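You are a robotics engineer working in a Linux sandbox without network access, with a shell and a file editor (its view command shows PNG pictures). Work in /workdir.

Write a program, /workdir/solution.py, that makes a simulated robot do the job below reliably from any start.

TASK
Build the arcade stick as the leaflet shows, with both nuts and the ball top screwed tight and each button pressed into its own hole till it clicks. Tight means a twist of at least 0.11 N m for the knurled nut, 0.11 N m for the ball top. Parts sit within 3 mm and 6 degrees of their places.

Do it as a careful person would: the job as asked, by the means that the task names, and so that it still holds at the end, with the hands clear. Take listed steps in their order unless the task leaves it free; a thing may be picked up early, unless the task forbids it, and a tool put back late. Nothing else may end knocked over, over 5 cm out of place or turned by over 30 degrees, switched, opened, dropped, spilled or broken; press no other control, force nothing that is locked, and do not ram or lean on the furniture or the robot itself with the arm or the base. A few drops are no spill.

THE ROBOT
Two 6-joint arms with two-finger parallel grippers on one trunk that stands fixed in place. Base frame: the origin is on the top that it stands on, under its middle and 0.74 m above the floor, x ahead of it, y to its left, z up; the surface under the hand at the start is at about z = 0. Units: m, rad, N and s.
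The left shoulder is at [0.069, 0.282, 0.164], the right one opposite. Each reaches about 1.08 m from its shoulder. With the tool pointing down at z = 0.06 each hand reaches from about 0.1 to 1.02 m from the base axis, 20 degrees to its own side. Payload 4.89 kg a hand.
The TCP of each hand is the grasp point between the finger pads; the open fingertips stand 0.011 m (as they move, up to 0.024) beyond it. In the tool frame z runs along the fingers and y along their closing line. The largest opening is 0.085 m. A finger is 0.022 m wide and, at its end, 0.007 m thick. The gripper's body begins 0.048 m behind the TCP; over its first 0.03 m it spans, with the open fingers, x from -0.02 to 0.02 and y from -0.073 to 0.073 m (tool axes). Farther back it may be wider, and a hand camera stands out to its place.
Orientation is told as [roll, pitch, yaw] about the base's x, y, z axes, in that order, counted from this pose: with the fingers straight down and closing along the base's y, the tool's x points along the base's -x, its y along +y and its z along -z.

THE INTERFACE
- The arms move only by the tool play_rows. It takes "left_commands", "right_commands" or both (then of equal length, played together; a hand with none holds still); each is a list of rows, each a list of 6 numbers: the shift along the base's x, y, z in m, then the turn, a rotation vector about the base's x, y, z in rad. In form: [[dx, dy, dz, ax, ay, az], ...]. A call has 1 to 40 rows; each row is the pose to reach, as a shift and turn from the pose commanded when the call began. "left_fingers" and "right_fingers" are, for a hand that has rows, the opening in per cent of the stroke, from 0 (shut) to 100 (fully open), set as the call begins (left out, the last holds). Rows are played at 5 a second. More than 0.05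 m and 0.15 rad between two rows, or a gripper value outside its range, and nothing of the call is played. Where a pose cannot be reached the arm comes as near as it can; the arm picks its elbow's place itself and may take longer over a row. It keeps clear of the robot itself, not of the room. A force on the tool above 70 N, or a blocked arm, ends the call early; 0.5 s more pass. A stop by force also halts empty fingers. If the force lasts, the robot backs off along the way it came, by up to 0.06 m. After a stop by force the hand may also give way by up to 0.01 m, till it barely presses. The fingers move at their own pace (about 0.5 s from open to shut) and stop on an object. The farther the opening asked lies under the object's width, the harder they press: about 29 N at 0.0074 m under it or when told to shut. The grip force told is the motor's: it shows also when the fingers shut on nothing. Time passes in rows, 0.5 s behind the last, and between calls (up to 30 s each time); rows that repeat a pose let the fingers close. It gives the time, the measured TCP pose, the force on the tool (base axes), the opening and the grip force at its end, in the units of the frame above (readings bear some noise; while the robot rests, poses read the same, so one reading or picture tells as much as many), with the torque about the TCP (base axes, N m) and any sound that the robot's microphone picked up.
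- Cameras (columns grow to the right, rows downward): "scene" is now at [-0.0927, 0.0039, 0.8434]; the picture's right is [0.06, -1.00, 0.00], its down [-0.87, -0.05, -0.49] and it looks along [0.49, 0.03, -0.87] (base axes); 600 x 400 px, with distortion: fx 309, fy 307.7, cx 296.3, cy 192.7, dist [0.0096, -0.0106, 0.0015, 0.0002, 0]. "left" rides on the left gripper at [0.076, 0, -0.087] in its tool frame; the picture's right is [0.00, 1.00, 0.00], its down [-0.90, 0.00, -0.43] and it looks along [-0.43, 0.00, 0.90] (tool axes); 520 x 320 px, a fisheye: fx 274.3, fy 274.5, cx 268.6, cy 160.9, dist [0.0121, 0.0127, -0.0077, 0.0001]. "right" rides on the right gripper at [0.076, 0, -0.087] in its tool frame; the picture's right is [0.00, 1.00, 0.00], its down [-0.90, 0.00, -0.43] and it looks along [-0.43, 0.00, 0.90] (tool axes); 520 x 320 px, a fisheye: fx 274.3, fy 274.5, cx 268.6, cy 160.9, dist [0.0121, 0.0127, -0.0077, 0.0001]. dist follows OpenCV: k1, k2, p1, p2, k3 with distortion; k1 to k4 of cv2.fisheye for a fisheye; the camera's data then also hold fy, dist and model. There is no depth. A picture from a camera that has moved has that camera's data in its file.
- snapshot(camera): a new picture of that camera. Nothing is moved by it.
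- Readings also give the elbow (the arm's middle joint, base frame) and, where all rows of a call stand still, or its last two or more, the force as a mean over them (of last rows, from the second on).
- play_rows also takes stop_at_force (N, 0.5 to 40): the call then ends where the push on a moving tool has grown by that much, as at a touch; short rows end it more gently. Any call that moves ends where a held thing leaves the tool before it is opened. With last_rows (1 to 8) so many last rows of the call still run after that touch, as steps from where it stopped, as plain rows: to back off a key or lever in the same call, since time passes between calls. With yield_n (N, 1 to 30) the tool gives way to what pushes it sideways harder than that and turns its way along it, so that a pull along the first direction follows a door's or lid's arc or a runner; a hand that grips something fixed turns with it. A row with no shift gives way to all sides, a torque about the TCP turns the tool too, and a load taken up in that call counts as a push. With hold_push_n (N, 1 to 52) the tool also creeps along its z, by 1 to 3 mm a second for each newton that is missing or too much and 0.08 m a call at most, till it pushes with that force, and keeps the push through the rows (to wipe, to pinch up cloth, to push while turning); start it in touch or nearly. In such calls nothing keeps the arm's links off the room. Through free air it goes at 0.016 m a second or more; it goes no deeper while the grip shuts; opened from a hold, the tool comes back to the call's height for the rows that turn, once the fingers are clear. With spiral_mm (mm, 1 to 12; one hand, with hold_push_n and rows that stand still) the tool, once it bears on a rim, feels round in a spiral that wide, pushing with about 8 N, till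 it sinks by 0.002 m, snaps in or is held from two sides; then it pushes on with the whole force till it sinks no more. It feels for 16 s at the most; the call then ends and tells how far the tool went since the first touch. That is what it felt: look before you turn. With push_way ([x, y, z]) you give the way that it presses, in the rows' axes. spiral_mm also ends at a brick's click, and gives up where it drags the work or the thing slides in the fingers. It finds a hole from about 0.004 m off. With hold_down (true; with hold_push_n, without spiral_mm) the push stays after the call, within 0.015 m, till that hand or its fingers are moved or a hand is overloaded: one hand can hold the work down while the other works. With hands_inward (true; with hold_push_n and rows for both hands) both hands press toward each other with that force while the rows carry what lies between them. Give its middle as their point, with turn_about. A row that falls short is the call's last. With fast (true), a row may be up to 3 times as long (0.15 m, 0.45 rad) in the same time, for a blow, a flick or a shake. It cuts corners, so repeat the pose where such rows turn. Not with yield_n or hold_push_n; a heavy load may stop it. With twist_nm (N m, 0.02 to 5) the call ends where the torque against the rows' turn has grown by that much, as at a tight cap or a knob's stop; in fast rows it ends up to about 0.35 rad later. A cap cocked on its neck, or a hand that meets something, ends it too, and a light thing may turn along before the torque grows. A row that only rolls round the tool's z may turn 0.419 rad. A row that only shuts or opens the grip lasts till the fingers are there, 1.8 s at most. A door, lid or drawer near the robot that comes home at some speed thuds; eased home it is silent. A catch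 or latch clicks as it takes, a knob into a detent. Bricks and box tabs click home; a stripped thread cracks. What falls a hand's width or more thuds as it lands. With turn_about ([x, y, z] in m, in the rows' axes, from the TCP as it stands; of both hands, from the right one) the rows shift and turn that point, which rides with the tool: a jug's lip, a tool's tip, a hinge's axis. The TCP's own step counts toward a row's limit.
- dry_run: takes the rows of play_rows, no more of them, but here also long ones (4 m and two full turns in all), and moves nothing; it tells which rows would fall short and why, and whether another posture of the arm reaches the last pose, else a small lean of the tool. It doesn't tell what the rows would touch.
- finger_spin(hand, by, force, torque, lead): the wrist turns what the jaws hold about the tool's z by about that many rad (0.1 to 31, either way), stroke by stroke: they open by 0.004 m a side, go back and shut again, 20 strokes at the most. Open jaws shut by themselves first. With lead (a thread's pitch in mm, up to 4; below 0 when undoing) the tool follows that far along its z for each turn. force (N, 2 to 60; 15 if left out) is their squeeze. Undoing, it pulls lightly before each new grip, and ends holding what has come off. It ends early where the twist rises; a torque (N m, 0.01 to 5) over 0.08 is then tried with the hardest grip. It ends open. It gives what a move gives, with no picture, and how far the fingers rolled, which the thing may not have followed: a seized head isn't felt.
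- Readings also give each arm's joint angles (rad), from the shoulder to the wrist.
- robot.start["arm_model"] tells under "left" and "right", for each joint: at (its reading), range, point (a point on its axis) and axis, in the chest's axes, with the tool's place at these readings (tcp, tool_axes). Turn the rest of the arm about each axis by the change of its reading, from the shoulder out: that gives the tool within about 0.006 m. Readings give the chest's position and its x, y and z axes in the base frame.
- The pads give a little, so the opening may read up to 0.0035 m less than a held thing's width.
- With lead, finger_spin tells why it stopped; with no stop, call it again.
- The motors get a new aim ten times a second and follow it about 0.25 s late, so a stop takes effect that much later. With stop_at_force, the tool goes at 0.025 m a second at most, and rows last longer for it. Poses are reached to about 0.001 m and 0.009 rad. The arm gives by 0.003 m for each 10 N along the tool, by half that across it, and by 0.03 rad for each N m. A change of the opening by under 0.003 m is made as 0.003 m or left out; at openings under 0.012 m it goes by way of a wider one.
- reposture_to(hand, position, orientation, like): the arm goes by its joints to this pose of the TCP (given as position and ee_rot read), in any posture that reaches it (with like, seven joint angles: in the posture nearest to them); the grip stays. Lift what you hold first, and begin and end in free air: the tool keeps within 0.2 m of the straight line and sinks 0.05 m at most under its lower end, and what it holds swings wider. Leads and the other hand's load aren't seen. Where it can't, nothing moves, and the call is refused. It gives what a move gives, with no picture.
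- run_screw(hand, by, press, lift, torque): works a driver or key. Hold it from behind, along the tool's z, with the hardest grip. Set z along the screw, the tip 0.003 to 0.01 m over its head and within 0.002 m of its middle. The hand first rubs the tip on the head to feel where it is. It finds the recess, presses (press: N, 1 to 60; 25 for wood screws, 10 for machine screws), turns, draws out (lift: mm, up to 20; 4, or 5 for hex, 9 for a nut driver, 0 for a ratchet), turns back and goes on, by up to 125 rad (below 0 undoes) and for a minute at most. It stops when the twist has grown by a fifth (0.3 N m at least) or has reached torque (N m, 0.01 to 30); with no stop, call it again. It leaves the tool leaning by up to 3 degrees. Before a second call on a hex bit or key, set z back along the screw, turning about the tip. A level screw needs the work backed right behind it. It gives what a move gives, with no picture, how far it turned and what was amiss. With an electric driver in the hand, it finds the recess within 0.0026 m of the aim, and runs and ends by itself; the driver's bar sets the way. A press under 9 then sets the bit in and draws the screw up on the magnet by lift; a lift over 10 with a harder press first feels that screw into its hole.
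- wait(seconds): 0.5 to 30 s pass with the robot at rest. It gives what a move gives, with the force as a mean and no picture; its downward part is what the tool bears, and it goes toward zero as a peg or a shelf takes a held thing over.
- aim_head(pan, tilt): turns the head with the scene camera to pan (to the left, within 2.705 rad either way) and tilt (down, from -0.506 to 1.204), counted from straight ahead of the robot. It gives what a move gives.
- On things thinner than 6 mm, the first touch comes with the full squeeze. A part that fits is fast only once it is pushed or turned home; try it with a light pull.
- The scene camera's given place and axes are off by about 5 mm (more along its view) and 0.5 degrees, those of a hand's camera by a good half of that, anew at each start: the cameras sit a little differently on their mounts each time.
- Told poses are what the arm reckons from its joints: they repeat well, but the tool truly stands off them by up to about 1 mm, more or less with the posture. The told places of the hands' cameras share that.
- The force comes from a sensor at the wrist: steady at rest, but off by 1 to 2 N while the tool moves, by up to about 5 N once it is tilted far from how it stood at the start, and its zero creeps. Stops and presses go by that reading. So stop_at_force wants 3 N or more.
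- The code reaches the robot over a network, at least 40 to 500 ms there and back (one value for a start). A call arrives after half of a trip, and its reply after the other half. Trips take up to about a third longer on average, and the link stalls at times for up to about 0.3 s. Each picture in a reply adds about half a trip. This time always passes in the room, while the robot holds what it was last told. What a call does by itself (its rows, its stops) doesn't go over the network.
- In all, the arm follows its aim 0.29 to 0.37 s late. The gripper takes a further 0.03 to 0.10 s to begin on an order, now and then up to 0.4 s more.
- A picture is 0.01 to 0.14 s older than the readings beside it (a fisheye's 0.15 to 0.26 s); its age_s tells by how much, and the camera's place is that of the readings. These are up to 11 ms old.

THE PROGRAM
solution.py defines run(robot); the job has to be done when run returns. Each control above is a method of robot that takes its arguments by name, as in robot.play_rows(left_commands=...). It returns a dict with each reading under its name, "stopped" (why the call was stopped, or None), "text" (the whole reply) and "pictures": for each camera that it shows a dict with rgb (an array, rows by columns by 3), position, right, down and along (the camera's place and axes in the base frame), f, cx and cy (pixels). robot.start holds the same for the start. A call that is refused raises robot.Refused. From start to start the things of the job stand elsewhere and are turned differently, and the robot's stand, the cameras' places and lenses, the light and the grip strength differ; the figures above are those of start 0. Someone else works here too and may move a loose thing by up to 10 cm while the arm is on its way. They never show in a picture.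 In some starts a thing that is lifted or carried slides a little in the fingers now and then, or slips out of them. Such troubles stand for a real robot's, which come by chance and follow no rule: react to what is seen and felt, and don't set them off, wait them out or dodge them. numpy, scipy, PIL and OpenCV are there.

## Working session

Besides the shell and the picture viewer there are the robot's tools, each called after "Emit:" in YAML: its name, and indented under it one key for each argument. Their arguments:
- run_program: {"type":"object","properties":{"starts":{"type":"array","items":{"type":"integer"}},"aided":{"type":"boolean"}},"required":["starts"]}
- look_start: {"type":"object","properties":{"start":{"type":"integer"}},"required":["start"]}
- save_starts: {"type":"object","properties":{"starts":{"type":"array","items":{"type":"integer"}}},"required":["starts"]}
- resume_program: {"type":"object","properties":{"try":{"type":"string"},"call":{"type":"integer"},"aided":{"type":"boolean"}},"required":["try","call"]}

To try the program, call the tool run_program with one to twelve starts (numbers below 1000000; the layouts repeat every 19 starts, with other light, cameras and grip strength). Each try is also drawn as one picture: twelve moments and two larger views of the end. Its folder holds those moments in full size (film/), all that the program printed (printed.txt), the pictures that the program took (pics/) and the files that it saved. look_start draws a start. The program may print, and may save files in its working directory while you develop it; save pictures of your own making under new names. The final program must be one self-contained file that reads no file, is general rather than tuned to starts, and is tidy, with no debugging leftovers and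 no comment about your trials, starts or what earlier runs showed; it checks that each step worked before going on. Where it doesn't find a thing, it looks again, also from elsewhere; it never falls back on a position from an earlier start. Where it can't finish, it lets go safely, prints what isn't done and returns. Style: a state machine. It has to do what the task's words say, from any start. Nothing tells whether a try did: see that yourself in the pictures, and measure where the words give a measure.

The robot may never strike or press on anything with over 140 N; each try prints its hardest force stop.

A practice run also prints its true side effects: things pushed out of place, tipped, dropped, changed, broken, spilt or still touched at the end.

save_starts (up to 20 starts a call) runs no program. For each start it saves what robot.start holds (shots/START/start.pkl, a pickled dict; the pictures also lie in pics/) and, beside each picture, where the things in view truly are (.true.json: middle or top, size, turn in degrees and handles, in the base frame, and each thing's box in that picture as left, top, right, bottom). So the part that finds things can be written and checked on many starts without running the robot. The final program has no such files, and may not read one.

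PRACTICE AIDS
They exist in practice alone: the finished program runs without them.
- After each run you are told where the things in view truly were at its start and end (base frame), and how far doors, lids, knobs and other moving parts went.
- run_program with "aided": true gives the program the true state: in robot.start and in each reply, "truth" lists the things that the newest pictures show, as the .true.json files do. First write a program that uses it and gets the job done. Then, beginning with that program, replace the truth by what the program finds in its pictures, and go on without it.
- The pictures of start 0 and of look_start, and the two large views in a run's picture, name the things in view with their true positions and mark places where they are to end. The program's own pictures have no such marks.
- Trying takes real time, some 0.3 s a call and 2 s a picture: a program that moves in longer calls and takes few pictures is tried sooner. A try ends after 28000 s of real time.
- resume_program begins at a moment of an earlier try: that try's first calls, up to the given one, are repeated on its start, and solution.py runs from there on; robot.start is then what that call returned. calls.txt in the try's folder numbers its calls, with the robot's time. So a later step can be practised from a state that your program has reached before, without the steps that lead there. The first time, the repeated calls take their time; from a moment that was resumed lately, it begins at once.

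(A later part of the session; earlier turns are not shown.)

Emit:
run_program:
  starts: [0,3]
  aided: true

```text
start 0: the program ran to its end; ended at 790 s after 609 calls; force stops 0; side effects: none; picture: runs/011_start0/film.png
truly, at the start (base frame, m): arcade stick case middle [0.363, 0.0, 0.034], turned -91.0 degrees; lever unit middle [0.43, 0.214, 0.041], turned 72.0 degrees; shaft cover middle [0.285, 0.328, 0.02], turned -167.0 degrees; dust washer middle [0.376, 0.3, 0.018], turned -91.0 degrees; knurled nut middle [0.25, 0.185, 0.012], turned -116.0 degrees; knurled nut middle [0.25, 0.257, 0.012], turned -145.0 degrees; ball top middle [0.435, 0.313, 0.021], turned -19.0 degrees; small start button middle [0.489, 0.035, 0.019], turned -68.0 degrees; green arcade button middle [0.464, -0.312, 0.019], turned 59.0 degrees; yellow arcade button middle [0.36, -0.185, 0.019], turned -91.0 degrees; red arcade button middle [0.249, -0.235, 0.019], turned 115.0 degrees; white arcade button middle [0.241, -0.301, 0.019], turned 163.0 degrees; blue arcade button middle [0.285, -0.184, 0.019], turned -91.0 degrees; orange arcade button middle [0.39, -0.31, 0.019], turned 143.0 degrees; arcade stick leaflet middle [0.625, 0.0, 0.133], turned -90.0 degrees; microfibre cloth middle [0.453, 0.472, 0.019], its own corners [[0.443, 0.539, 0.001], [0.343, 0.473, 0.01], [0.379, 0.451, 0.049], [0.596, 0.472, 0.001]], 28% lying open
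truly, at the end (base frame, m): arcade stick case middle [0.362, 0.001, 0.034], turned -91.0 degrees; lever unit middle [0.354, 0.063, 0.059], turned 89.0 degrees; shaft cover middle [0.354, 0.063, 0.071], turned 178.0 degrees; dust washer middle [0.354, 0.064, 0.057], turned -101.0 degrees; knurled nut middle [0.315, 0.063, 0.067], turned -90.0 degrees; knurled nut middle [0.395, 0.062, 0.067], turned -135.0 degrees; ball top middle [0.354, 0.063, 0.11], turned -19.0 degrees; small start button middle [0.489, 0.035, 0.019], turned -68.0 degrees; green arcade button middle [0.37, -0.022, 0.047], turned 103.0 degrees; yellow arcade button middle [0.382, -0.059, 0.047], turned -81.0 degrees; red arcade button middle [0.377, -0.096, 0.047], turned 135.0 degrees; white arcade button middle [0.241, -0.301, 0.019], turned 163.0 degrees; blue arcade button middle [0.285, -0.184, 0.019], turned -91.0 degrees; orange arcade button middle [0.39, -0.31, 0.019], turned 143.0 degrees; microfibre cloth middle [0.453, 0.472, 0.019], its own corners [[0.443, 0.539, 0.001], [0.343, 0.473, 0.01], [0.379, 0.451, 0.049], [0.596, 0.472, 0.001]], 28% lying open; grey job tray middle [0.363, 0.0, 0.011], turned -91.0 degrees
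insert: the shaft cover stopped 27.4 mm short
verify: no way for the right arm
search: the green button is nowhere to be seen
search: the green button is nowhere to be seen
search: the green button is nowhere to be seen
Not done: green button, start button, orange button, blue button, white button

start 3: the program ran to its end; ended at 1423 s after 948 calls; force stops 0; side effects: none; picture: runs/011_start3/film.png
truly, at the start (base frame, m): arcade stick case middle [0.359, 0.02, 0.034], turned -180.0 degrees; lever unit middle [0.42, 0.15, 0.041], turned -90.0 degrees; shaft cover middle [0.234, 0.275, 0.02], turned 35.0 degrees; dust washer middle [0.381, 0.248, 0.018], turned -87.0 degrees; knurled nut middle [0.3, 0.135, 0.012], turned -90.0 degrees; knurled nut middle [0.283, 0.298, 0.012], turned 132.0 degrees; ball top middle [0.315, 0.241, 0.022], turned -99.0 degrees; small start button middle [0.351, -0.16, 0.019], turned 0.0 degrees; green arcade button middle [0.486, -0.34, 0.019], turned -25.0 degrees; yellow arcade button middle [0.431, -0.103, 0.019], turned -87.0 degrees; red arcade button middle [0.165, -0.299, 0.014], turned 75.0 degrees; white arcade button middle [0.206, -0.451, 0.014], turned -164.0 degrees; blue arcade button middle [0.295, -0.235, 0.019], turned -90.0 degrees; orange arcade button middle [0.407, -0.323, 0.019], turned 148.0 degrees; arcade stick leaflet middle [0.625, -0.05, 0.133], turned -90.0 degrees; microfibre cloth middle [0.453, 0.422, 0.019], its own corners [[0.443, 0.489, 0.001], [0.343, 0.423, 0.01], [0.379, 0.401, 0.049], [0.596, 0.422, 0.001]], 28% lying open
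truly, at the end (base frame, m): arcade stick case middle [0.359, 0.02, 0.034], turned -180.0 degrees; lever unit middle [0.422, 0.028, 0.059], turned -180.0 degrees; shaft cover middle [0.422, 0.028, 0.071], turned -28.0 degrees; dust washer middle [0.421, 0.028, 0.057], turned -169.0 degrees; knurled nut middle [0.421, -0.011, 0.067], turned -83.0 degrees; knurled nut middle [0.421, 0.069, 0.067], turned 138.0 degrees; ball top middle [0.422, 0.028, 0.11], turned -47.0 degrees; small start button middle [0.364, -0.038, 0.047], turned -21.0 degrees; green arcade button middle [0.337, 0.012, 0.047], turned 24.0 degrees; yellow arcade button middle [0.3, 0.0, 0.047], turned -67.0 degrees; red arcade button middle [0.263, 0.004, 0.047], turned 86.0 degrees; white arcade button middle [0.337, 0.051, 0.047], turned -63.0 degrees; blue arcade button middle [0.3, 0.039, 0.047], turned -54.0 degrees; orange arcade button middle [0.263, 0.043, 0.047], turned -158.0 degrees; microfibre cloth middle [0.453, 0.422, 0.019], its own corners [[0.443, 0.489, 0.001], [0.343, 0.423, 0.01], [0.379, 0.401, 0.049], [0.596, 0.422, 0.001]], 28% lying open; grey job tray middle [0.37, -0.05, 0.011], turned -90.0 degrees
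pick: the left arm stopped short (stopped in row 4 (left hand): the held thing left the tool; the commanded pose is now the measured one)
pick: the fingers closed to 0.0 mm on the yellow button
insert: the start button stopped 0.6 mm short
insert: the start button stopped 1.0 mm short
insert: the start button stopped 1.4 mm short
insert: the start button stopped 1.1 mm short
insert: the start button stopped 2.2 mm short
insert: the start button stopped 0.7 mm short
insert: the start button stopped 1.6 mm short
set_down: the start button will not stand
insert: the white button stopped 0.7 mm short
insert: the white button stopped 0.9 mm short
insert: the white button stopped 0.9 mm short
insert: the white button stopped 0.8 mm short
The arcade stick is built.
```

```bash
cd /workdir; cut -c1-260 runs/011_start0/log.txt | head -120
```

```text
0 t0 p0 orient 
9 t21 p4 calibrate mount [-1.4 -0.7 -1.7  5.7 -4.1 -4.8] case [  363.3     0.6    53.  -1582.1]
19 t41 p9 survey tray [362.9   0.8   0. ] dus0.37 gre0.85 ora0.90 sta0.75 yel0.90 whi0.48 bal0.59 blu0.89 red0.81 whi0.72
28 t63 p13 calibrate mount [  1.   -1.    1.3   1.9   1.7 -11.1] case [  361.8     0.5    53.  -1573.6]
38 t85 p18 survey tray [364.2   0.7   0. ] dus0.32 gre0.85 ora0.90 sta0.77 yel0.67 whi0.48 bal0.59 blu0.68 red0.81 whi0.72 bal0.89 lev0.91 red0.77 dus0.88 sha0.67 knu0.80 knu0.60 sha0.54
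42 t93 p20 find lever unit [429.8 214.5  37.2] ax [  0   0 100] s0.94 err [-0.2  0.5  0.5] tilt 0
47 t103 p21 pick w 8.7 tilt 1 held [ -0.4  -0.  -27.4] look [ -0.8   0.  -27.4] s0.66
49 t106 p22 carry w 8.7 lever unit [ -1.4  -0.  -27.7] ax [  2  -1 100] s0.60 err [-0.2  0.4  0.1] tilt 0
    play_rows stopped in row 19 (left hand): the force on the tool changed by as much as was asked; the commanded pose now lies on the row's line, as far along as the tool got z 82.8 w 8.7 F [-0.7  0.2 -1.1]
52 t113 p22 insert z 82.8
54 t116 p22 release 
56 t118 p23 verify lever unit [354.7  62.2  55.5] ax [  0   0 100] s0.64 err [-0.3  0.2  0.8] tilt 0 off [-0.2 -0. ]
60 t125 p25 find knurled nut [249.2 184.7  11.4] ax [  0   0 100] s0.74 err [-0.8 -0.3 -0.6] tilt 0
65 t136 p26 pick w 15.7 tilt 0 held [ -0.    0.  -21.5] look [  0.2  -0.  -21.5] s0.53
67 t139 p27 carry w 15.7 knurled nut [ -0.3  -0.  -21.5] ax [  7   0 100] s0.38 err [-0.8 -0.2  0.2] tilt 0
    play_rows stopped in row 5 (left hand): the force on the tool changed by as much as was asked; the commanded pose now lies on the row's line, as far along as the tool got z 88.3 w 15.7 F [ 0.   0.1 -2.2]
72 t145 p27 insert z 88.3
74 t148 p27 screw 
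76 t150 p28 verify knurled nut [316.4  62.4  61.6] ax [  0   0 100] s0.64 err [ 1.4 -0.6 -5.4] tilt 0 off [0.2 2.1]
80 t157 p30 find knurled nut [249.3 256.7  11.4] ax [  0   0 100] s0.65 err [-0.7 -0.3 -0.6] tilt 0
85 t167 p31 pick w 15.1 tilt 0 held [ -0.3  -0.  -21.8] look [ -0.3  -0.  -21.8] s0.48
87 t170 p32 carry w 15.1 knurled nut [ -0.7  -0.  -21.8] ax [ 10   0 100] s0.52 err [-1.1  0.6 -0.1] tilt 0
    play_rows stopped in row 5 (left hand): the force on the tool changed by as much as was asked; the commanded pose now lies on the row's line, as far along as the tool got z 88.7 w 15.1 F [-0.1  0.5  0.3]
90 t174 p32 insert z 88.7
92 t178 p32 screw 
94 t180 p33 verify knurled nut [395.9  62.4  61.6] ax [  0   0 100] s0.63 err [ 0.9  0.4 -5.4] tilt 0 off [-0.1  1.7]
98 t187 p35 find shaft cover [283.9 328.3  20.4] ax [  0   0 100] s0.78 err [-1.1  0.3  0.4] tilt 0
103 t197 p36 pick w 12.3 tilt 0 held [ -0.1  -0.  -26.3] look [ -0.1  -0.  -26.3] s0.49
105 t201 p37 carry w 12.3 shaft cover [  0.2   0.  -26.3] ax [  2   0 100] s0.62 err [-0.9  0.3 -0.5] tilt 1
    play_rows stopped in row 9 (left hand): the force on the tool changed by as much as was asked; the commanded pose now lies on the row's line, as far along as the tool got z 127.9 w 12.3 F [0.1 0.  0. ]
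111 t209 p37 insert TROUBLE
112 t211 p37 recover 
    play_rows stopped in row 7 (left hand): the force on the tool changed by as much as was asked; the commanded pose now lies on the row's line, as far along as the tool got z 46.7 w 12.3 F [-0.1  0.3  0.5]
117 t221 p37 set_down 
   MOVED shaft cover [0.355, 0.062, 0.132] [0.307, 0.216, 0.02] 0
121 t226 p39 find shaft cover [306.3 216.1  20.4] ax [  0   0 100] s0.76 err [-0.7  0.1  0.4] tilt 0
126 t237 p40 pick w 12.3 tilt 0 held [ -0.1   0.  -26.7] look [  0.   -0.  -26.7] s0.46
128 t239 p41 carry w 12.3 shaft cover [ -0.4  -0.  -26.7] ax [  0   0 100] s0.38 err [-0.6 -0.2  0.6] tilt 0
    play_rows stopped in row 26 (left hand): the force on the tool changed by as much as was asked; the commanded pose now lies on the row's line, as far along as the tool got z 97.8 w 12.3 F [-0.3  0.5  0.7]
133 t250 p41 insert z 97.8
135 t253 p41 release 
137 t255 p42 verify shaft cover [354.   62.8  70.7] ax [  0   0 100] s0.79 err [ 0.  -0.2 -0.3] tilt 0 off [ 0.  -0.1]
141 t262 p44 find dust washer [375.8 300.2  18. ] ax [  0   0 100] s0.93 err [-0.2  0.2  0. ] tilt 0
146 t272 p45 pick w 38.4 tilt 0 held [  0.1   0.  -19.1] look [  0.3   0.  -19.1] s0.76
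148 t275 p46 carry w 38.4 dust washer [  0.1  -0.  -19.1] ax [ -1   0 100] s0.75 err [-0.5  0.1  0.2] tilt 1
    play_rows stopped in row 24 (left hand): the force on the tool changed by as much as was asked; the commanded pose now lies on the row's line, as far along as the tool got z 78.6 w 38.4 F [-0.2  0.5  0.9]
153 t286 p46 insert z 78.6
155 t289 p46 release 
157 t291 p47 verify dust washer [354.1  63.2  56.5] ax [  0   0 100] s0.96 err [ 0.1  0.2 -0.5] tilt 0 off [-0.5 -0.2]
161 t297 p49 find ball top [433.9 313.3  20.9] ax [  0   0 100] s0.87 err [-1.1  0.3  1.1] tilt 0
166 t308 p50 pick w 34.4 tilt 0 held [ -0.1  -0.  -13.3] look [  0.2   0.  -13.3] s0.69
172 t324 p52 inspect True ball top [ -0.1  -0.  -13.3] ax [ -1  -1 100] s0.87 err [-0.1 -0.7  0.4] tilt 63
174 t329 p53 carry w 34.4 ball top [  0.4   0.  -13.3] ax [ -1  -1 100] s0.48 err [-0.2 -0.4  0.6] tilt 0
    play_rows stopped in row 6 (left hand): the force on the tool changed by as much as was asked; the commanded pose now lies on the row's line, as far along as the tool got z 122.7 w 34.4 F [-0.2  0.5  0.8]
179 t335 p53 insert z 122.7
181 t338 p53 screw 
183 t340 p54 verify ball top [354.9  63.2 103.2] ax [  0   0 100] s0.40 err [ 0.9  0.2 -5.6] tilt 0 off [-0.3  1. ]
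188 t349 p56 find red button [ 249.3 -235.1   18.2] ax [  0   0 100] s0.89 err [ 0.3 -0.1  0.2] tilt 0
193 t360 p57 pick w 33.3 tilt 0 held [  0.3  -0.  -27.7] look [  0.5  -0.  -27.7] s0.76
195 t362 p58 carry w 33.3 red button [  0.1   0.  -27.7] ax [  9   0 100] s0.77 err [0.4 1.  0.7] tilt 0
198 t367 p58 insert z 87.0
200 t370 p58 release 
    play_rows stopped in row 6 (right hand): the force on the tool changed by as much as was asked; the commanded pose now lies on the row's line, as far along as the tool got z 86.4 w 0.0 F [-0.4 -0.8  2. ]
    play_rows heard: snap z 85.2 w 0.0 F [-5.4 -1.  17. ]
209 t382 p58 press 
211 t384 p59 verify red button [378.3 -95.   46. ] ax [  0   0 100] s0.93 err [1.3 1.  0. ] tilt 0 off [-0.2  0.1]
215 t390 p61 find yellow button [ 361.1 -184.5   18.2] ax [  0   0 100] s0.89 err [1.1 0.5 0.2] tilt 0
220 t400 p62 pick w 32.8 tilt 0 held [ -0.3   0.  -27.8] look [ -0.3  -0.  -27.8] s0.71
222 t402 p63 carry w 32.8 yellow button [ -0.3  -0.  -27.8] ax [  2   0 100] s0.67 err [0.7 0.7 0. ] tilt 0
225 t407 p63 insert z 87.0
227 t410 p63 release 
    play_rows stopped in row 6 (right hand): the force on the tool changed by as much as was asked; the commanded pose now lies on the row's line, as far along as the tool got z 86.5 w 0.0 F [ 0.2 -1.2  0.9]
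    play_rows heard: snap z 85.3 w 0.0 F [-2.1 -3.1 16.8]
236 t422 p63 press 
238 t424 p64 verify yellow button [382.4 -58.3  46. ] ax [  0   0 100] s0.90 err [0.4 0.7 0. ] tilt 0 off [-0.2  0.1]
242 t431 p66 find green button [ 464.7 -311.9   18.2] ax [  0   0 100] s0.87 err [0.7 0.1 0.2] tilt 0
247 t441 p67 pick w 33.3 tilt 0 held [  0.1   0.  -27.4] look [ -0.1   0.  -27.4] s0.48
249 t444 p68 carry w 33.3 green button [  0.    0.  -27.4] ax [  8   0 100] s0.51 err [1.1 1.1 0.1] tilt 0
254 t451 p68 insert z 87.5
256 t454 p68 release 
    play_rows stopped in row 6 (right hand): the force on the tool changed by as much as was asked; the commanded pose now lies on the row's line, as far along as the tool got z 86.6 w 0.0 F [ 0.  -0.6  1.6]
    play_rows heard: snap z 85.3 w 0.0 F [-3.2 -4.6 23.4]
264 t465 p68 press 
264 t465 p68 verify TROUBLE
266 t468 p68 recover 
266 t468 p68 find 
   MOVED green arcade button [0.391, -0.001, 0.086] [0.37, -0.022, 0.047] 0
268 t472 p69 search 
268 t472 p69 find 
270 t474 p70 search 
270 t474 p70 find 
272 t477 p71 search 
272 t477 p71 find 
274 t480 p72 search 
274 t480 p72 find 
276 t484 p73 search 
276 t484 p73 find 
278 t487 p74 search 
278 t487 p74 find 
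280 t490 p75 search 
280 t490 p75 find 
282 t493 p76 search 
282 t493 p76 find 
284 t496 p77 search 
284 t496 p77 find 
286 t500 p78 search 
286 t500 p78 find 
288 t504 p79 search 
288 t504 p79 find 
290 t508 p80 search 
290 t508 p80 find 
292 t512 p81 search 
292 t512 p81 find 
294 t515 p82 search 
294 t515 p82 find 
296 t519 p83 search 
296 t519 p83 find 
298 t523 p84 search 
298 t523 p84 find 
301 t530 p85 search 
```

View /workdir/runs/011_start3/film.png

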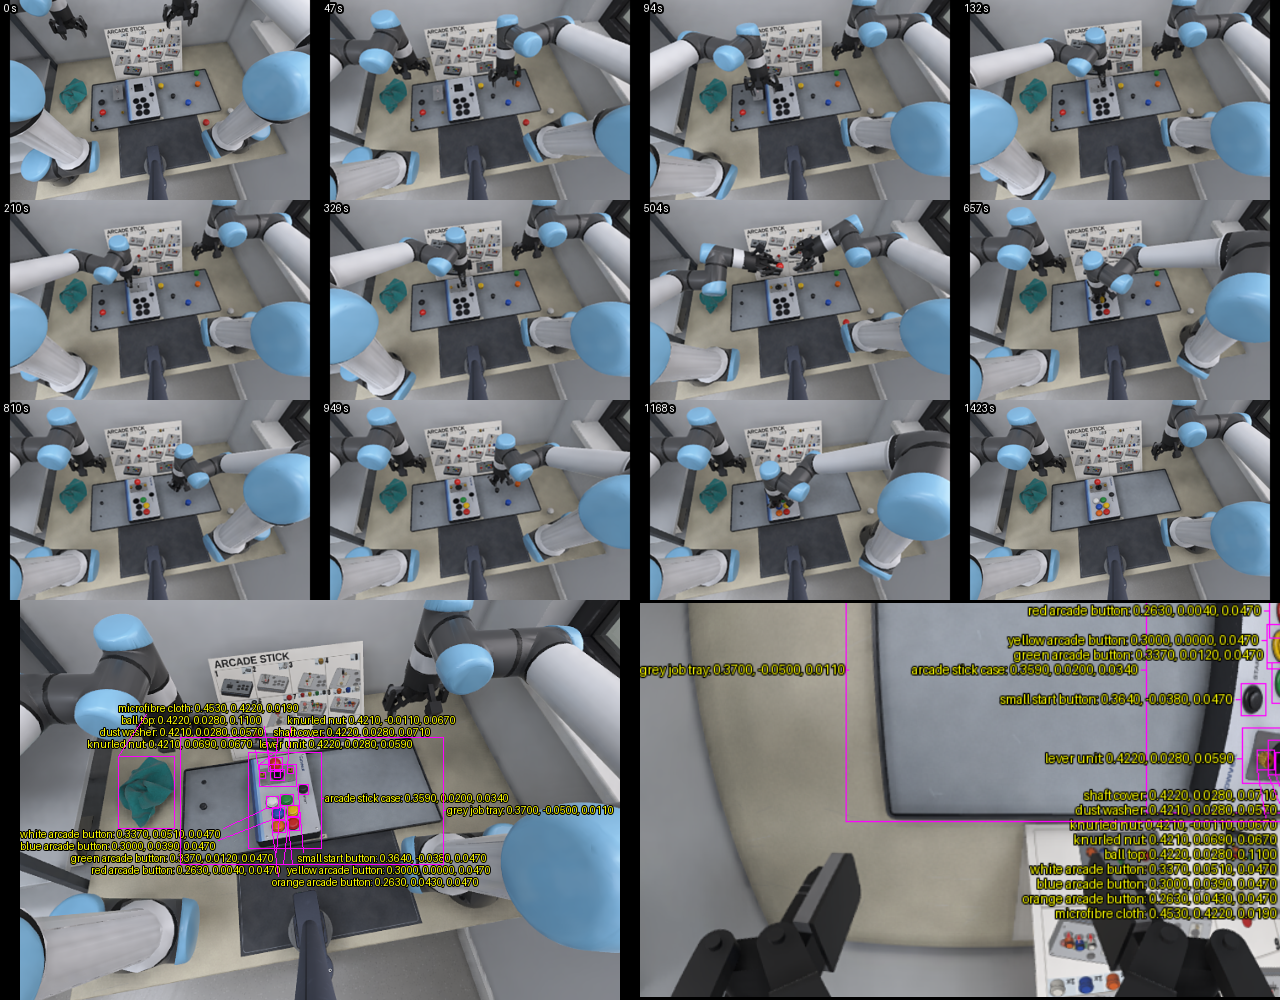

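```bash
cd /workdir; sed -i 's/x for x in self.reply\[.text.\].split(.\\n.) if x/x.replace("the force on the tool changed by as much as was asked; the commanded pose now lies on the row'"'"'s line, as far along as the tool got", "touch") for x in self.reply["text"].split("\\n") if x/' dev/s9_dev.py; grep -n "extra =" dev/s9_dev.py; cat > dev/lg.sh <<'E'
#!/bin/sh
# lg.sh run from to
sed "s/the force on the tool changed by as much as was asked; the commanded pose now lies on the row's line, as far along as the tool got/touch/; s/play_rows stopped in //" /workdir/runs/$1/log.txt | grep -vE ' (release|find|search|screw|recover) $' | cut -c1-${4:-200} | sed -n "${2:-1},${3:-999}p"
E
chmod +x dev/lg.sh; dev/lg.sh 011_start3 1 175
```

```text
34:        extra = [x.replace("the force on the tool changed by as much as was asked; the commanded pose now lies on the row's line, as far along as the tool got", "touch") for x in self.reply["text"].split("\n") if x and not x.startswith(('left', 'right', 'chest', 'head', 'time', 'stops so', 'truth'))]
0 t0 p0 orient 
9 t22 p4 calibrate mount [ 0.3  0.1  3.6 -4.6 -3.3  8.5] case [  359.1    20.7    53.  -3142.7]
19 t45 p9 survey tray [371.2 -49.8   0. ] gre0.91 ora0.93 yel0.95 knu0.32 sta0.94 bal0.51 blu0.87 red0.77 whi0.67
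28 t68 p13 calibrate mount [  0.7  -1.2  -4.2  -3.3  -0.1 -16.4] case [  359.1    20.     53.  -3121.7]
38 t92 p18 survey tray [372.8 -49.9   0. ] gre0.91 ora0.93 yel0.77 sta0.83 bal0.51 blu0.77 red0.77 whi0.67 sta0.36 lev0.75 bal0.86 dus0.86 knu0.78 red0.80 sha0.45 knu0.66 sha0.37
42 t102 p20 find lever unit [420.2 149.6  37.2] ax [  0   0 100] s0.81 err [ 0.2 -0.4  0.5] tilt 0
47 t113 p21 pick w 8.8 tilt 0 held [  0.5  -0.  -27. ] look [ -0.5  -0.  -27.2] s0.57
49 t117 p22 carry w 8.8 lever unit [  0.    0.  -28.6] ax [  5   1 100] s0.52 err [ 0.1 -0.5  0.1] tilt 0
    row 20 (left hand): touch z 82.5 w 8.8 F [ 0.2 -0.3 -1.2]
52 t125 p22 insert z 82.5
56 t131 p23 verify lever unit [421.2  28.2  55.5] ax [  0   0 100] s0.67 err [0.2 0.2 0.8] tilt 0 off [-0.4  0.1]
60 t138 p25 find knurled nut [299.8 134.3  11.4] ax [  0   0 100] s0.69 err [-0.2 -0.7 -0.6] tilt 0
    row 4 (left hand): the held thing left the tool; the commanded pose is now the measured one z 82.7 w 0.0 F [ 0.  -0.3 -0.4]
65 t149 p26 pick TROUBLE
71 t161 p28 find knurled nut [283.3 297.7  11.4] ax [  0   0 100] s0.61 err [ 0.3 -0.3 -0.6] tilt 0
77 t176 p30 pick w 15.6 tilt 30 held [  2.8   0.  -23.9] look [  2.9  -0.  -23.9] s0.62
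    row 8 (left hand): touch z 33.5 w 15.6 F [-0.5  0.4  1.7]
82 t188 p30 set_down 
86 t195 p32 find knurled nut [439.  176.9  11.4] ax [  0   0 100] s0.58 err [-0.  -0.1 -0.6] tilt 0
91 t206 p33 pick w 15.6 tilt 0 held [ -0.2  -0.  -21.8] look [  0.1   0.  -21.8] s0.50
93 t210 p34 carry w 15.6 knurled nut [ -0.2  -0.  -21.8] ax [  1   0 100] s0.47 err [-0.2  0.1  0.1] tilt 0
    row 5 (left hand): touch z 88.3 w 15.6 F [ 0.3 -0.5  0.5]
96 t215 p34 insert z 88.3
100 t221 p35 verify knurled nut [420.5  66.8  61.6] ax [  0   0 100] s0.73 err [ 0.5 -2.2 -5.4] tilt 0 off [-0.3  1.8]
104 t228 p37 find knurled nut [299.4 134.3  11.4] ax [  0   0 100] s0.62 err [ 0.4 -0.7 -0.6] tilt 0
109 t240 p38 pick w 16.0 tilt 0 held [ -0.1  -0.  -21.1] look [  4.9   0.  -21.1] s0.33
111 t243 p39 carry w 16.0 knurled nut [ -0.6   0.  -21.1] ax [ -3   0 100] s0.57 err [ 0.2 -1.3 -0.2] tilt 0
    row 5 (left hand): touch z 88.0 w 16.0 F [-0.6 -0.5  0.5]
116 t250 p39 insert z 88.0
120 t256 p40 verify knurled nut [421.1 -13.6  61.6] ax [  0   0 100] s0.79 err [ 0.1 -2.6 -5.4] tilt 0 off [-0.2  1.9]
124 t265 p42 find shaft cover [234.3 274.9  20.4] ax [  0   0 100] s0.49 err [ 0.3 -0.1  0.4] tilt 0
129 t277 p43 pick w 12.4 tilt 17 held [  2.5   0.  -26.1] look [  2.1  -0.  -26.1] s0.48
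    row 8 (left hand): touch z 46.1 w 12.4 F [-0.1  0.5  1.3]
134 t288 p43 set_down 
   MOVED shaft cover [0.234, 0.275, 0.02] [0.436, 0.178, 0.02] 0
138 t295 p45 find shaft cover [435.7 177.6  20.4] ax [  0   0 100] s0.73 err [-0.3 -0.4  0.4] tilt 0
143 t306 p46 pick w 12.8 tilt 0 held [  0.1   0.  -25.9] look [  0.3  -0.  -25.9] s0.68
145 t310 p47 carry w 12.8 shaft cover [  0.4  -0.  -25.9] ax [  0   0 100] s0.42 err [-0.2  0.3 -0.2] tilt 1
    row 26 (left hand): touch z 97.0 w 12.4 F [0.  0.  0.9]
148 t319 p47 insert z 97.0
152 t325 p48 verify shaft cover [421.5  28.1  70.7] ax [  0   0 100] s0.91 err [-0.5  0.1 -0.3] tilt 0 off [-0.5  0.5]
156 t334 p50 find dust washer [381.3 247.9  18. ] ax [  0   0 100] s0.79 err [ 0.3 -0.1  0. ] tilt 0
161 t345 p51 pick w 38.8 tilt 0 held [  0.1  -0.  -18.2] look [  0.1   0.  -18.2] s0.78
163 t350 p52 carry w 38.8 dust washer [ -0.   -0.  -18.2] ax [  1   0 100] s0.58 err [0.3 0.  0.1] tilt 0
    row 24 (left hand): touch z 78.4 w 38.8 F [-0.2 -0.3  1. ]
168 t360 p52 insert z 78.4
172 t366 p53 verify dust washer [422.   27.9  56.5] ax [  0   0 100] s0.92 err [-0.  -0.1 -0.5] tilt 0 off [-0.4 -0.1]
176 t375 p55 find ball top [315.6 240.5  21.3] ax [  0   0 100] s0.74 err [ 0.6 -0.5 -0.7] tilt 66
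181 t386 p56 pick w 34.8 tilt 0 held [ -0.3  -0.  -13.4] look [  0.1  -0.  -13.4] s0.34
188 t405 p58 inspect True ball top [ -0.3  -0.  -13.4] ax [76 48 44] s0.74 err [ 0.2 -0.8 -1. ] tilt 120
194 t422 p58 set_down 
   MOVED ball top [0.4, 0.001, 0.261] [0.466, 0.191, 0.022] 82
198 t429 p60 find ball top [467.  190.6  20.7] ax [51 16 84] s0.79 err [ 1.  -0.4 -1.3] tilt 82
204 t443 p62 pick w 33.7 tilt 30 held [  0.3   0.  -16.5] look [ -0.2  -0.  -16.5] s0.63
210 t460 p64 inspect True ball top [  0.3   0.  -16.5] ax [76  3 65] s0.79 err [ 0.1 -0.5 -1.2] tilt 114
    row 7 (left hand): touch z 34.8 w 33.7 F [ 0.6 -1.3  0.3]
216 t475 p64 set_down 
   MOVED ball top [0.4, 0.0, 0.261] [0.448, 0.19, 0.021] 0
220 t481 p66 find ball top [447.9 189.2  20.6] ax [  0   0 100] s0.89 err [-0.1 -0.8  0.8] tilt 0
225 t493 p67 pick w 34.0 tilt 0 held [ -0.2   0.  -13.8] look [  0.2  -0.  -13.8] s0.54
231 t510 p69 inspect True ball top [ -0.2   0.  -13.8] ax [  0   0 100] s0.89 err [-0.4 -1.  -0.1] tilt 63
233 t514 p70 carry w 34.0 ball top [ -0.1  -0.  -13.8] ax [  0   0 100] s0.66 err [0.1 0.1 0.4] tilt 0
    row 7 (left hand): touch z 122.7 w 34.0 F [-0.8  0.3  0.8]
238 t522 p70 insert z 122.7
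242 t528 p71 verify ball top [421.5  29.  103.2] ax [  0   0 100] s0.42 err [ 0.5  1.  -5.6] tilt 0 off [ 0.7 -1.3]
247 t540 p73 find red button [ 165.2 -298.7   13. ] ax [  0   0 100] s0.80 err [0.2 0.3 0. ] tilt 0
252 t551 p74 pick w 32.8 tilt 17 held [  2.7   0.  -27.1] look [  2.6  -0.  -27.1] s0.57
    row 8 (right hand): touch z 45.1 w 32.8 F [0.4 0.3 0.1]
257 t562 p74 set_down 
   MOVED red arcade button [0.165, -0.299, 0.014] [0.441, -0.194, 0.019] 0
261 t569 p76 find red button [ 440.9 -192.8   18.2] ax [  0   0 100] s0.85 err [-0.1  1.2  0.2] tilt 0
266 t580 p77 pick w 32.8 tilt 0 held [ -0.1   0.  -27.8] look [ -0.2   0.  -27.8] s0.60
268 t584 p78 carry w 32.8 red button [  0.5   0.  -27.8] ax [11  0 99] s0.59 err [0.6 0.8 0.5] tilt 0
273 t592 p78 insert z 87.5
    row 6 (right hand): touch z 86.4 w 0.0 F [-0.1  0.1  0.6]
    play_rows heard: snap z 85.2 w 0.0 F [-3.5 -1.9 16.7]
282 t606 p78 press 
284 t608 p79 verify red button [263.1   4.4  46. ] ax [  0   0 100] s0.96 err [0.1 1.4 0. ] tilt 0 off [-0.1 -0. ]
288 t616 p81 find yellow button [ 430.9 -102.    18.2] ax [  0   0 100] s0.77 err [-0.1  1.   0.2] tilt 0
291 t626 p81 pick TROUBLE
   MOVED yellow arcade button [0.431, -0.103, 0.019] [0.377, -0.113, 0.019] 0
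301 t643 p85 find yellow button [ 377.4 -112.    18.2] ax [  0   0 100] s0.82 err [0.4 1.  0.2] tilt 0
306 t655 p86 pick w 32.8 tilt 0 held [  0.1  -0.  -27.7] look [  0.3   0.  -27.7] s0.66
308 t657 p87 carry w 32.8 yellow button [  0.8  -0.  -27.7] ax [15  0 99] s0.66 err [0.4 0.5 0.1] tilt 0
313 t665 p87 insert z 87.1
    row 6 (right hand): touch z 86.5 w 0.0 F [ 0.2 -0.6  1. ]
    play_rows heard: snap z 85.3 w 0.0 F [-2.9 -4.3 28.6]
326 t683 p87 press 
328 t686 p88 verify yellow button [300.5   0.7  46. ] ax [  0   0 100] s0.94 err [0.5 0.7 0. ] tilt 0 off [-0.1  0. ]
332 t695 p90 find green button [ 486.3 -339.2   18.2] ax [  0   0 100] s0.83 err [0.3 0.8 0.2] tilt 0
337 t706 p91 pick w 33.2 tilt 0 held [ -0.2  -0.  -27.5] look [ -0.1  -0.  -27.5] s0.49
339 t710 p92 carry w 32.8 green button [  1.1   0.  -27.5] ax [  8   0 100] s0.49 err [ 0.4  0.4 -0.6] tilt 0
    row 7 (right hand): touch z 89.4 w 32.8 F [-0.5 -0.6 -0.1]
342 t715 p92 insert z 89.4
    row 6 (right hand): touch z 86.7 w 0.0 F [-0.2 -0.3  1.1]
    play_rows heard: snap z 85.3 w 0.0 F [-2.8 -3.8 22.5]
354 t733 p92 press 
356 t735 p93 verify green button [337.2  13.2  46. ] ax [  0   0 100] s0.93 err [0.2 1.2 0. ] tilt 0 off [-0.1  0. ]
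360 t743 p95 find start button [ 351.3 -159.1   18.2] ax [  0   0 100] s0.91 err [0.3 0.9 0.2] tilt 0
365 t755 p96 pick w 26.9 tilt 0 held [  0.9  -0.  -28.4] look [  1.3   0.  -28.4] s0.62
367 t757 p97 carry w 26.9 start button [  2.1   0.  -28.4] ax [13  0 99] s0.66 err [0.4 0.5 0. ] tilt 0
    row 7 (right hand): touch z 91.0 w 26.9 F [ 1.  -1.3 -0.6]
371 t764 p97 insert TROUBLE
    row 8 (right hand): touch z 46.3 w 26.9 F [-0.3 -0.5  0.5]
377 t777 p97 set_down 
   MOVED small start button [0.388, -0.022, 0.087] [0.386, -0.192, 0.019] 0
381 t783 p99 find start button [ 385.9 -191.1   18.2] ax [  0   0 100] s0.85 err [-0.1  0.9  0.2] tilt 0
386 t794 p100 pick w 27.2 tilt 0 held [ -0.2  -0.  -28.1] look [  0.1  -0.  -28.1] s0.75
388 t797 p101 carry w 27.2 start button [  0.    0.  -28.1] ax [  5   0 100] s0.64 err [0.8 0.9 0.1] tilt 0
    row 7 (right hand): touch z 91.1 w 27.2 F [ 0.6 -1.2 -0.5]
392 t804 p101 insert TROUBLE
    row 7 (right hand): touch z 46.2 w 27.2 F [ 0.  -0.6  0.8]
398 t816 p101 set_down 
   MOVED small start button [0.389, -0.022, 0.087] [0.385, -0.192, 0.019] 0
402 t822 p103 find start button [ 385.3 -191.1   18.2] ax [  0   0 100] s0.93 err [0.3 0.9 0.2] tilt 0
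407 t834 p104 pick w 27.2 tilt 0 held [ -0.2  -0.  -28.3] look [  0.5  -0.  -28.3] s0.72
409 t837 p105 carry w 27.2 start button [  0.8  -0.  -28.3] ax [  7   0 100] s0.73 err [0.4 0.4 0.3] tilt 0
    row 7 (right hand): touch z 91.7 w 27.2 F [-0.3 -1.   0.9]
415 t846 p105 insert TROUBLE
    row 8 (right hand): touch z 46.6 w 27.2 F [-0.6 -0.2  0.6]
421 t859 p105 set_down 
   MOVED small start button [0.389, -0.022, 0.087] [0.386, -0.192, 0.019] 0
425 t865 p107 find start button [ 386.1 -191.6   18.2] ax [  0   0 100] s0.94 err [0.1 0.4 0.2] tilt 0
430 t877 p108 pick w 26.9 tilt 0 held [ -0.5  -0.  -28. ] look [  0.1   0.  -28. ] s0.67
432 t880 p109 carry w 26.9 start button [  0.3   0.  -28. ] ax [  7   0 100] s0.61 err [ 0.6  0.2 -0.3] tilt 0
    row 7 (right hand): touch z 91.1 w 26.9 F [-0.2 -1.1  0.8]
438 t889 p109 insert TROUBLE
    row 7 (right hand): touch z 45.8 w 26.9 F [-0.3 -0.8  0.4]
444 t901 p109 set_down 
   MOVED small start button [0.389, -0.022, 0.087] [0.386, -0.192, 0.019] 0
448 t907 p111 find start button [ 385.9 -191.1   18.2] ax [  0   0 100] s0.93 err [-0.1  0.9  0.2] tilt 0
453 t919 p112 pick w 27.2 tilt 0 held [ -0.2   0.  -28.1] look [  0.1   0.  -28.1] s0.76
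455 t922 p113 carry w 27.2 start button [  0.5   0.  -28.1] ax [  6   0 100] s0.55 err [0.4 0.1 0.8] tilt 0
    row 6 (right hand): touch z 92.3 w 27.2 F [-0.2 -1.5  0.6]
461 t931 p113 insert TROUBLE
    row 7 (right hand): touch z 46.0 w 26.9 F [-0.5 -0.8  0.7]
467 t943 p113 set_down 
   MOVED small start button [0.389, -0.022, 0.086] [0.386, -0.192, 0.019] 0
471 t950 p115 find start button [ 386.5 -191.3   18.2] ax [  0   0 100] s0.92 err [0.5 0.7 0.2] tilt 0
476 t961 p116 pick w 27.2 tilt 0 held [ -0.2  -0.  -27.9] look [  0.1  -0.  -27.9] s0.80
478 t964 p117 carry w 27.2 start button [  0.1  -0.  -27.9] ax [  5   0 100] s0.59 err [ 0.7 -0.1  0.2] tilt 0
    row 7 (right hand): touch z 90.6 w 27.2 F [ 0.  -0.8  0.2]
484 t973 p117 insert TROUBLE
    row 7 (right hand): touch z 46.3 w 27.2 F [-0.4 -0.5  1.5]
490 t986 p117 set_down 
   MOVED small start button [0.389, -0.021, 0.087] [0.386, -0.192, 0.019] 0
494 t992 p119 find start button [ 385.9 -191.2   18.2] ax [  0   0 100] s0.86 err [-0.1  0.8  0.2] tilt 0
499 t1004 p120 pick w 27.2 tilt 0 held [ -0.    0.  -27.7] look [  0.7   0.  -27.7] s0.58
501 t1007 p121 carry w 27.2 start button [  0.4  -0.  -27.7] ax [  6   0 100] s0.62 err [ 0.7 -0.1 -0.1] tilt 0
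    row 6 (right hand): touch z 91.3 w 27.2 F [ 0.6 -1.4  0.7]
507 t1016 p121 insert TROUBLE
    row 7 (right hand): touch z 46.0 w 27.2 F [ 0.  -0.4  1.2]
513 t1028 p121 set_down TROUBLE
   MOVED small start button [0.389, -0.022, 0.087] [0.386, -0.192, 0.019] 0
519 t1038 p123 find start button [ 385.7 -191.4   18.2] ax [  0   0 100] s0.86 err [-0.3  0.6  0.2] tilt 0
524 t1050 p124 pick w 26.9 tilt 0 held [ -0.6   0.  -28.3] look [  0.   -0.  -28.3] s0.78
526 t1053 p125 carry w 26.9 start button [  0.1   0.  -28.3] ax [  5   0 100] s0.72 err [ 0.3 -0.1  0.2] tilt 0
531 t1061 p125 insert z 87.4
    row 6 (right hand): touch z 86.4 w 0.0 F [-0.3 -0.7  1. ]
    play_rows heard: snap z 85.4 w 0.0 F [-4.1 -3.9 23.4]
543 t1078 p125 press 
545 t1081 p126 verify start button [363.9 -35.4  46. ] ax [  0   0 100] s0.33 err [-0.1  2.6  0. ] tilt 0 off [-0.3 -1.1]
549 t1089 p128 find orange button [ 407.5 -322.2   18.2] ax [  0   0 100] s0.83 err [0.5 0.8 0.2] tilt 0
554 t1100 p129 pick w 32.8 tilt 0 held [  0.4   0.  -27.6] look [  0.3   0.  -27.6] s0.58
556 t1104 p130 carry w 32.8 orange button [  1.2  -0.  -27.6] ax [  9   0 100] s0.74 err [ 0.3  0.8 -0.3] tilt 0
560 t1111 p130 insert z 87.5
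    row 6 (right hand): touch z 86.4 w 0.0 F [-0.1 -0.6  1.3]
    play_rows heard: snap z 85.2 w 0.0 F [-4.  -5.8 24. ]
570 t1126 p130 press 
572 t1128 p131 verify orange button [262.9  43.9  46. ] ax [  0   0 100] s0.94 err [-0.1  0.9  0. ] tilt 0 off [-0.2  0. ]
576 t1136 p133 find blue button [ 295.5 -234.1   18.2] ax [  0   0 100] s0.83 err [0.5 0.9 0.2] tilt 0
581 t1147 p134 pick w 32.8 tilt 0 held [  0.2   0.  -26.7] look [  0.7  -0.  -26.7] s0.46
583 t1151 p135 carry w 32.8 blue button [  0.7  -0.  -26.7] ax [11  0 99] s0.46 err [0.2 0.2 0.7] tilt 0
586 t1156 p135 insert z 86.5
    row 6 (right hand): touch z 86.6 w 0.0 F [-0.6 -0.8  1.4]
```

```bash
cd /workdir; dev/lg.sh 011_start3 176 240; cat dev/vis.py dev/t1.py dev/zoom.py; ls runs/011_start3 runs/011_start3/pics | head -30; sed -n 60,68p runs/011_start3/calls.txt | cut -c1-300
```

```text
    play_rows heard: snap z 85.1 w 0.0 F [-3.7 -5.  17.8]
597 t1172 p135 press 
599 t1174 p136 verify blue button [300.1  40.   46. ] ax [  0   0 100] s0.92 err [0.1 1.  0. ] tilt 0 off [-0.2 -0. ]
601 t1180 p137 find white button [ 205.9 -450.4   13. ] ax [  0   0 100] s0.72 err [-0.1  0.6  0. ] tilt 0
606 t1191 p138 pick w 33.2 tilt 30 held [  4.1  -0.  -26.2] look [  4.4   0.  -26.2] s0.43
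    row 8 (right hand): touch z 43.0 w 33.2 F [1.  0.2 1.1]
611 t1203 p138 set_down 
   MOVED white arcade button [0.206, -0.45, 0.014] [0.366, -0.2, 0.019] 0
615 t1209 p140 find white button [ 366.2 -199.    18.2] ax [  0   0 100] s0.82 err [0.2 1.  0.2] tilt 0
620 t1220 p141 pick w 32.8 tilt 0 held [ -0.2   0.  -27.6] look [ -1.1  -0.  -27.6] s0.41
622 t1224 p142 carry w 32.8 white button [ -0.5   0.  -27.6] ax [  1   0 100] s0.47 err [ 0.   0.3 -0. ] tilt 0
    row 7 (right hand): touch z 90.3 w 32.8 F [ 0.  -1.  -0.1]
628 t1233 p142 insert TROUBLE
    row 8 (right hand): touch z 45.9 w 32.8 F [-0.2 -0.4  1.3]
634 t1246 p142 set_down 
   MOVED white arcade button [0.358, 0.073, 0.087] [0.363, -0.201, 0.019] 0
638 t1252 p144 find white button [ 363.6 -199.9   18.2] ax [  0   0 100] s0.74 err [0.6 1.1 0.2] tilt 0
643 t1263 p145 pick w 33.2 tilt 0 held [ -0.1   0.  -27.2] look [  0.6  -0.  -27.2] s0.43
645 t1266 p146 carry w 33.2 white button [ -0.3  -0.  -27.2] ax [ -3   0 100] s0.37 err [-0.2 -0.2 -0.1] tilt 1
    row 6 (right hand): touch z 90.1 w 33.2 F [-0.7 -2.2 -0.6]
649 t1272 p146 insert TROUBLE
    row 7 (right hand): touch z 45.5 w 33.2 F [-0.1 -0.8  1.4]
655 t1285 p146 set_down 
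   MOVED white arcade button [0.358, 0.074, 0.087] [0.364, -0.2, 0.019] 0
659 t1291 p148 find white button [ 364.5 -198.8   18.2] ax [  0   0 100] s0.84 err [0.5 1.2 0.2] tilt 0
664 t1303 p149 pick w 33.2 tilt 0 held [  0.2  -0.  -27.2] look [  0.4   0.  -27.2] s0.49
666 t1306 p150 carry w 33.2 white button [ -0.7  -0.  -27.2] ax [ -8   0 100] s0.41 err [0.3 0.7 0.2] tilt 0
    row 6 (right hand): touch z 90.1 w 33.2 F [-0.3 -1.1  1.1]
672 t1315 p150 insert TROUBLE
    row 7 (right hand): touch z 45.4 w 33.2 F [-0.2 -0.6  1.1]
678 t1328 p150 set_down 
   MOVED white arcade button [0.357, 0.073, 0.087] [0.364, -0.2, 0.019] 0
682 t1334 p152 find white button [ 363.8 -199.1   18.2] ax [  0   0 100] s0.73 err [-0.2  0.9  0.2] tilt 0
687 t1345 p153 pick w 32.8 tilt 0 held [  0.3   0.  -27.3] look [  0.3  -0.  -27.3] s0.40
689 t1348 p154 carry w 32.8 white button [ -0.3   0.  -27.3] ax [ -4   0 100] s0.44 err [0.  0.7 0.4] tilt 0
    row 6 (right hand): touch z 90.1 w 32.8 F [-0.3 -1.6 -0.1]
695 t1357 p154 insert TROUBLE
    row 8 (right hand): touch z 45.6 w 32.8 F [-0.4 -0.7  1. ]
701 t1371 p154 set_down 
   MOVED white arcade button [0.358, 0.073, 0.086] [0.364, -0.2, 0.019] 0
705 t1377 p156 find white button [ 364.3 -199.5   18.2] ax [  0   0 100] s0.81 err [0.3 0.5 0.2] tilt 0
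710 t1388 p157 pick w 33.2 tilt 0 held [ -0.1  -0.  -27.7] look [ -0.7  -0.  -27.7] s0.37
712 t1392 p158 carry w 33.2 white button [ -0.5   0.  -27.7] ax [  4   0 100] s0.48 err [0.  0.2 0.6] tilt 1
717 t1399 p158 insert z 87.6
    row 6 (right hand): touch z 86.4 w 0.0 F [-0.2 -0.7  0.6]
    play_rows heard: snap z 85.3 w 0.0 F [-2.8 -2.4 15.1]
728 t1416 p158 press 
730 t1418 p159 verify white button [336.8  52.1  46. ] ax [  0   0 100] s0.93 err [-0.2  1.1  0. ] tilt 0 off [-0.   0.2]
731 t1423 p159 finish 
import numpy as np, cv2, pickle, json
from PIL import Image
def project(p, P):
    P=np.asarray(P,float); d=P-np.array(p['position'])
    x=d@np.array(p['right']); y=d@np.array(p['down']); z=d@np.array(p['along'])
    k=p['dist']
    if p['model']=='fisheye':
        r=np.hypot(x,y); th=np.arctan2(r,z); t2=th*th
        td=th*(1+t2*(k[0]+t2*(k[1]+t2*(k[2]+t2*k[3]))))
        s=td/np.maximum(r,1e-12); a=x*s; b=y*s
    else:
        a=x/z;b=y/z;r2=a*a+b*b; f=1+r2*(k[0]+r2*(k[1]+r2*k[4]))
        a,b=a*f+2*k[2]*a*b+k[3]*(r2+2*a*a), b*f+k[2]*(r2+2*b*b)+2*k[3]*a*b
    return np.stack([p['f']*a+p['cx'],p['fy']*b+p['cy']],-1)
def load(path):
    p=json.load(open(path+'.json')); p['rgb']=np.array(Image.open(path+'.png').convert('RGB')); return p
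def warp(p,o,u,v,W,H,s):
    j,i=np.meshgrid(np.arange(W)-W/2,np.arange(H)-H/2)
    P=np.array(o)+j[...,None]*s*np.array(u)+i[...,None]*s*np.array(v)
    uv=project(p,P).astype(np.float32)
    return cv2.remap(p['rgb'],uv[...,0],uv[...,1],cv2.INTER_CUBIC)
def mont(ims,cols,path,scale=1):
    ims=[cv2.resize(i,None,fx=scale,fy=scale,interpolation=cv2.INTER_CUBIC) if scale!=1 else i for i in ims]
    h=max(i.shape[0] for i in ims); w=max(i.shape[1] for i in ims)
    rows=(len(ims)+cols-1)//cols
    M=np.zeros((rows*h,cols*w,3),np.uint8)
    for k,i in enumerate(ims):
        if i.ndim==2: i=np.dstack([i]*3)
        M[(k//cols)*h:(k//cols)*h+i.shape[0],(k%cols)*w:(k%cols)*w+i.shape[1]]=i
    Image.fromarray(M).save(path)
from scipy.spatial.transform import Rotation as Rot
def rays(p,uv):
    uv=np.asarray(uv,float)
    a=(uv[...,0]-p['cx'])/p['f']; b=(uv[...,1]-p['cy'])/p['fy']; td=np.hypot(a,b); th=td.copy(); k=p['dist']
    for _ in range(8):
        t2=th*th; th=td/(1+t2*(k[0]+t2*(k[1]+t2*(k[2]+t2*k[3]))))
    s=np.sin(th)/np.maximum(td,1e-9)
    return np.stack([a*s,b*s,np.cos(th)],-1)
def axes(p): return np.stack([p['right'],p['down'],p['along']],1)
def corr(p,c):
    q=dict(p); A=axes(p); A=Rot.from_matrix(A).as_matrix(); q['position']=np.array(p['position'])+A@c[:3]; A=A@Rot.from_rotvec(c[3:]).as_matrix()
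    q['right'],q['down'],q['along']=A.T; return q
def grid(im,s,step=0.005,cx=None,cy=None):
    im=im.copy(); H,W=im.shape[:2]; n=step/s; ov=im.copy()
    for k in range(-40,41):
        col=(255,255,0) if k==0 else ((0,255,255) if k%2==0 else (0,160,255))
        x=int(round(W/2+k*n)); y=int(round(H/2+k*n))
        cv2.line(ov,(x,0),(x,H),col,1); cv2.line(ov,(0,y),(W,y),col,1)
    return cv2.addWeighted(im,0.72,ov,0.28,0)
import sys,pickle,time; sys.path.insert(0,'/workdir/dev')
exec(open('/workdir/dev/s1_core.py').read()+open('/workdir/dev/s2_parts.py').read()+open('/workdir/dev/s3_room.py').read())
from vis import mont
def mkview(x,mount=None):
    v=View(x['pic'],mount)
    if 'pos' in x:
        for s in (1,-1): v.mask(x['pos']+finger_points(x['w'],s)@x['att'].T)
    return v
def calibrate(d,hand):
    c=[t for t in d[0]['truth'] if 'case' in t['name']][0]; pose=np.r_[c['centre'][:2],PANEL_Z,math.radians(c['yaw'])]
    X=[x for x in d if x['tag']=='cal' and x['hand']==hand]; ol=panel_outline((),True)
    E=[fit_panel(mkview(x),pose,ol,True)[1] for x in X]
    return fit_mount([x['pic'] for x in X],E,pose)
def draw(v,s,size=None,n=200):
    P,N,_=s.kind.outline(v,s.middle,s.axes); px=v.pixels(P); c=(px.max(0)+px.min(0))/2; r=np.ptp(px,axis=0).max()*0.8
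    k=n/(2*r); M=np.array([[k,0,n/2-k*c[0]],[0,k,n/2-k*c[1]]])
    im=cv2.warpAffine(v.rgb*(0.7+0.3*v.free[...,None]),M,(n,n),flags=cv2.INTER_CUBIC).clip(0,255).astype(np.uint8)
    for p in px: cv2.circle(im,tuple(int(round(a)) for a in (p-c)*k+n/2),1,(0,255,255),-1)
    cv2.putText(im,'%.2f'%s.score,(3,14),0,0.5,(255,0,255),2); return im
KIND={'lever':LEVER,'nut':NUT,'cover':COVER,'washer':WASHER,'ball':BALL,**BUTTONS}
def kind_of(t):
    for k,v in KIND.items():
        if k in t['name'].split(): return v
def true_middle(t):
    k=kind_of(t); m=np.array(t['centre'])
    if k is LEVER: m[2]-=0.0045
    if k is BALL and t['tilt']==0: m[2]-=0.0012
    if k in BUTTONS.values(): m[2]-=0.0005
    return m
import pickle,sys
sys.path.insert(0,'/workdir/dev')
from vis import *
def crop(p,c,size=0.06,n=240):
    c=np.array(c); d=c-np.array(p['position']); d/=np.linalg.norm(d)
    u=np.cross([0,0,1.0],-d) if abs(d[2])<0.98 else np.array(p['right']); u=u-d*(u@d); u/=np.linalg.norm(u); v=np.cross(d,u)
    return warp(p,c,u,v,n,n,size/n)
runs/011_start3:
calls.txt
data.pkl
film
film.png
log.txt
pics
printed.txt
solution.py

runs/011_start3/pics:
000_left.json
000_left.png
000_right.json
000_right.png
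000_scene.json
000_scene.png
006_right.json
006_right.png
009_right.json
009_right.png
013_right.json
013_right.png
017_right.json
017_right.png
022_right.json
022_right.png
025_right.json
025_right.png
029_right.json
60 94.4 s dry_run
61 97.7 s play_rows
62 97.9 s snapshot
63 99.5 s dry_run
64 101.5 s play_rows
65 101.7 s snapshot
66 103.4 s dry_run
67 105.0 s play_rows
68 109.1 s play_rows
```

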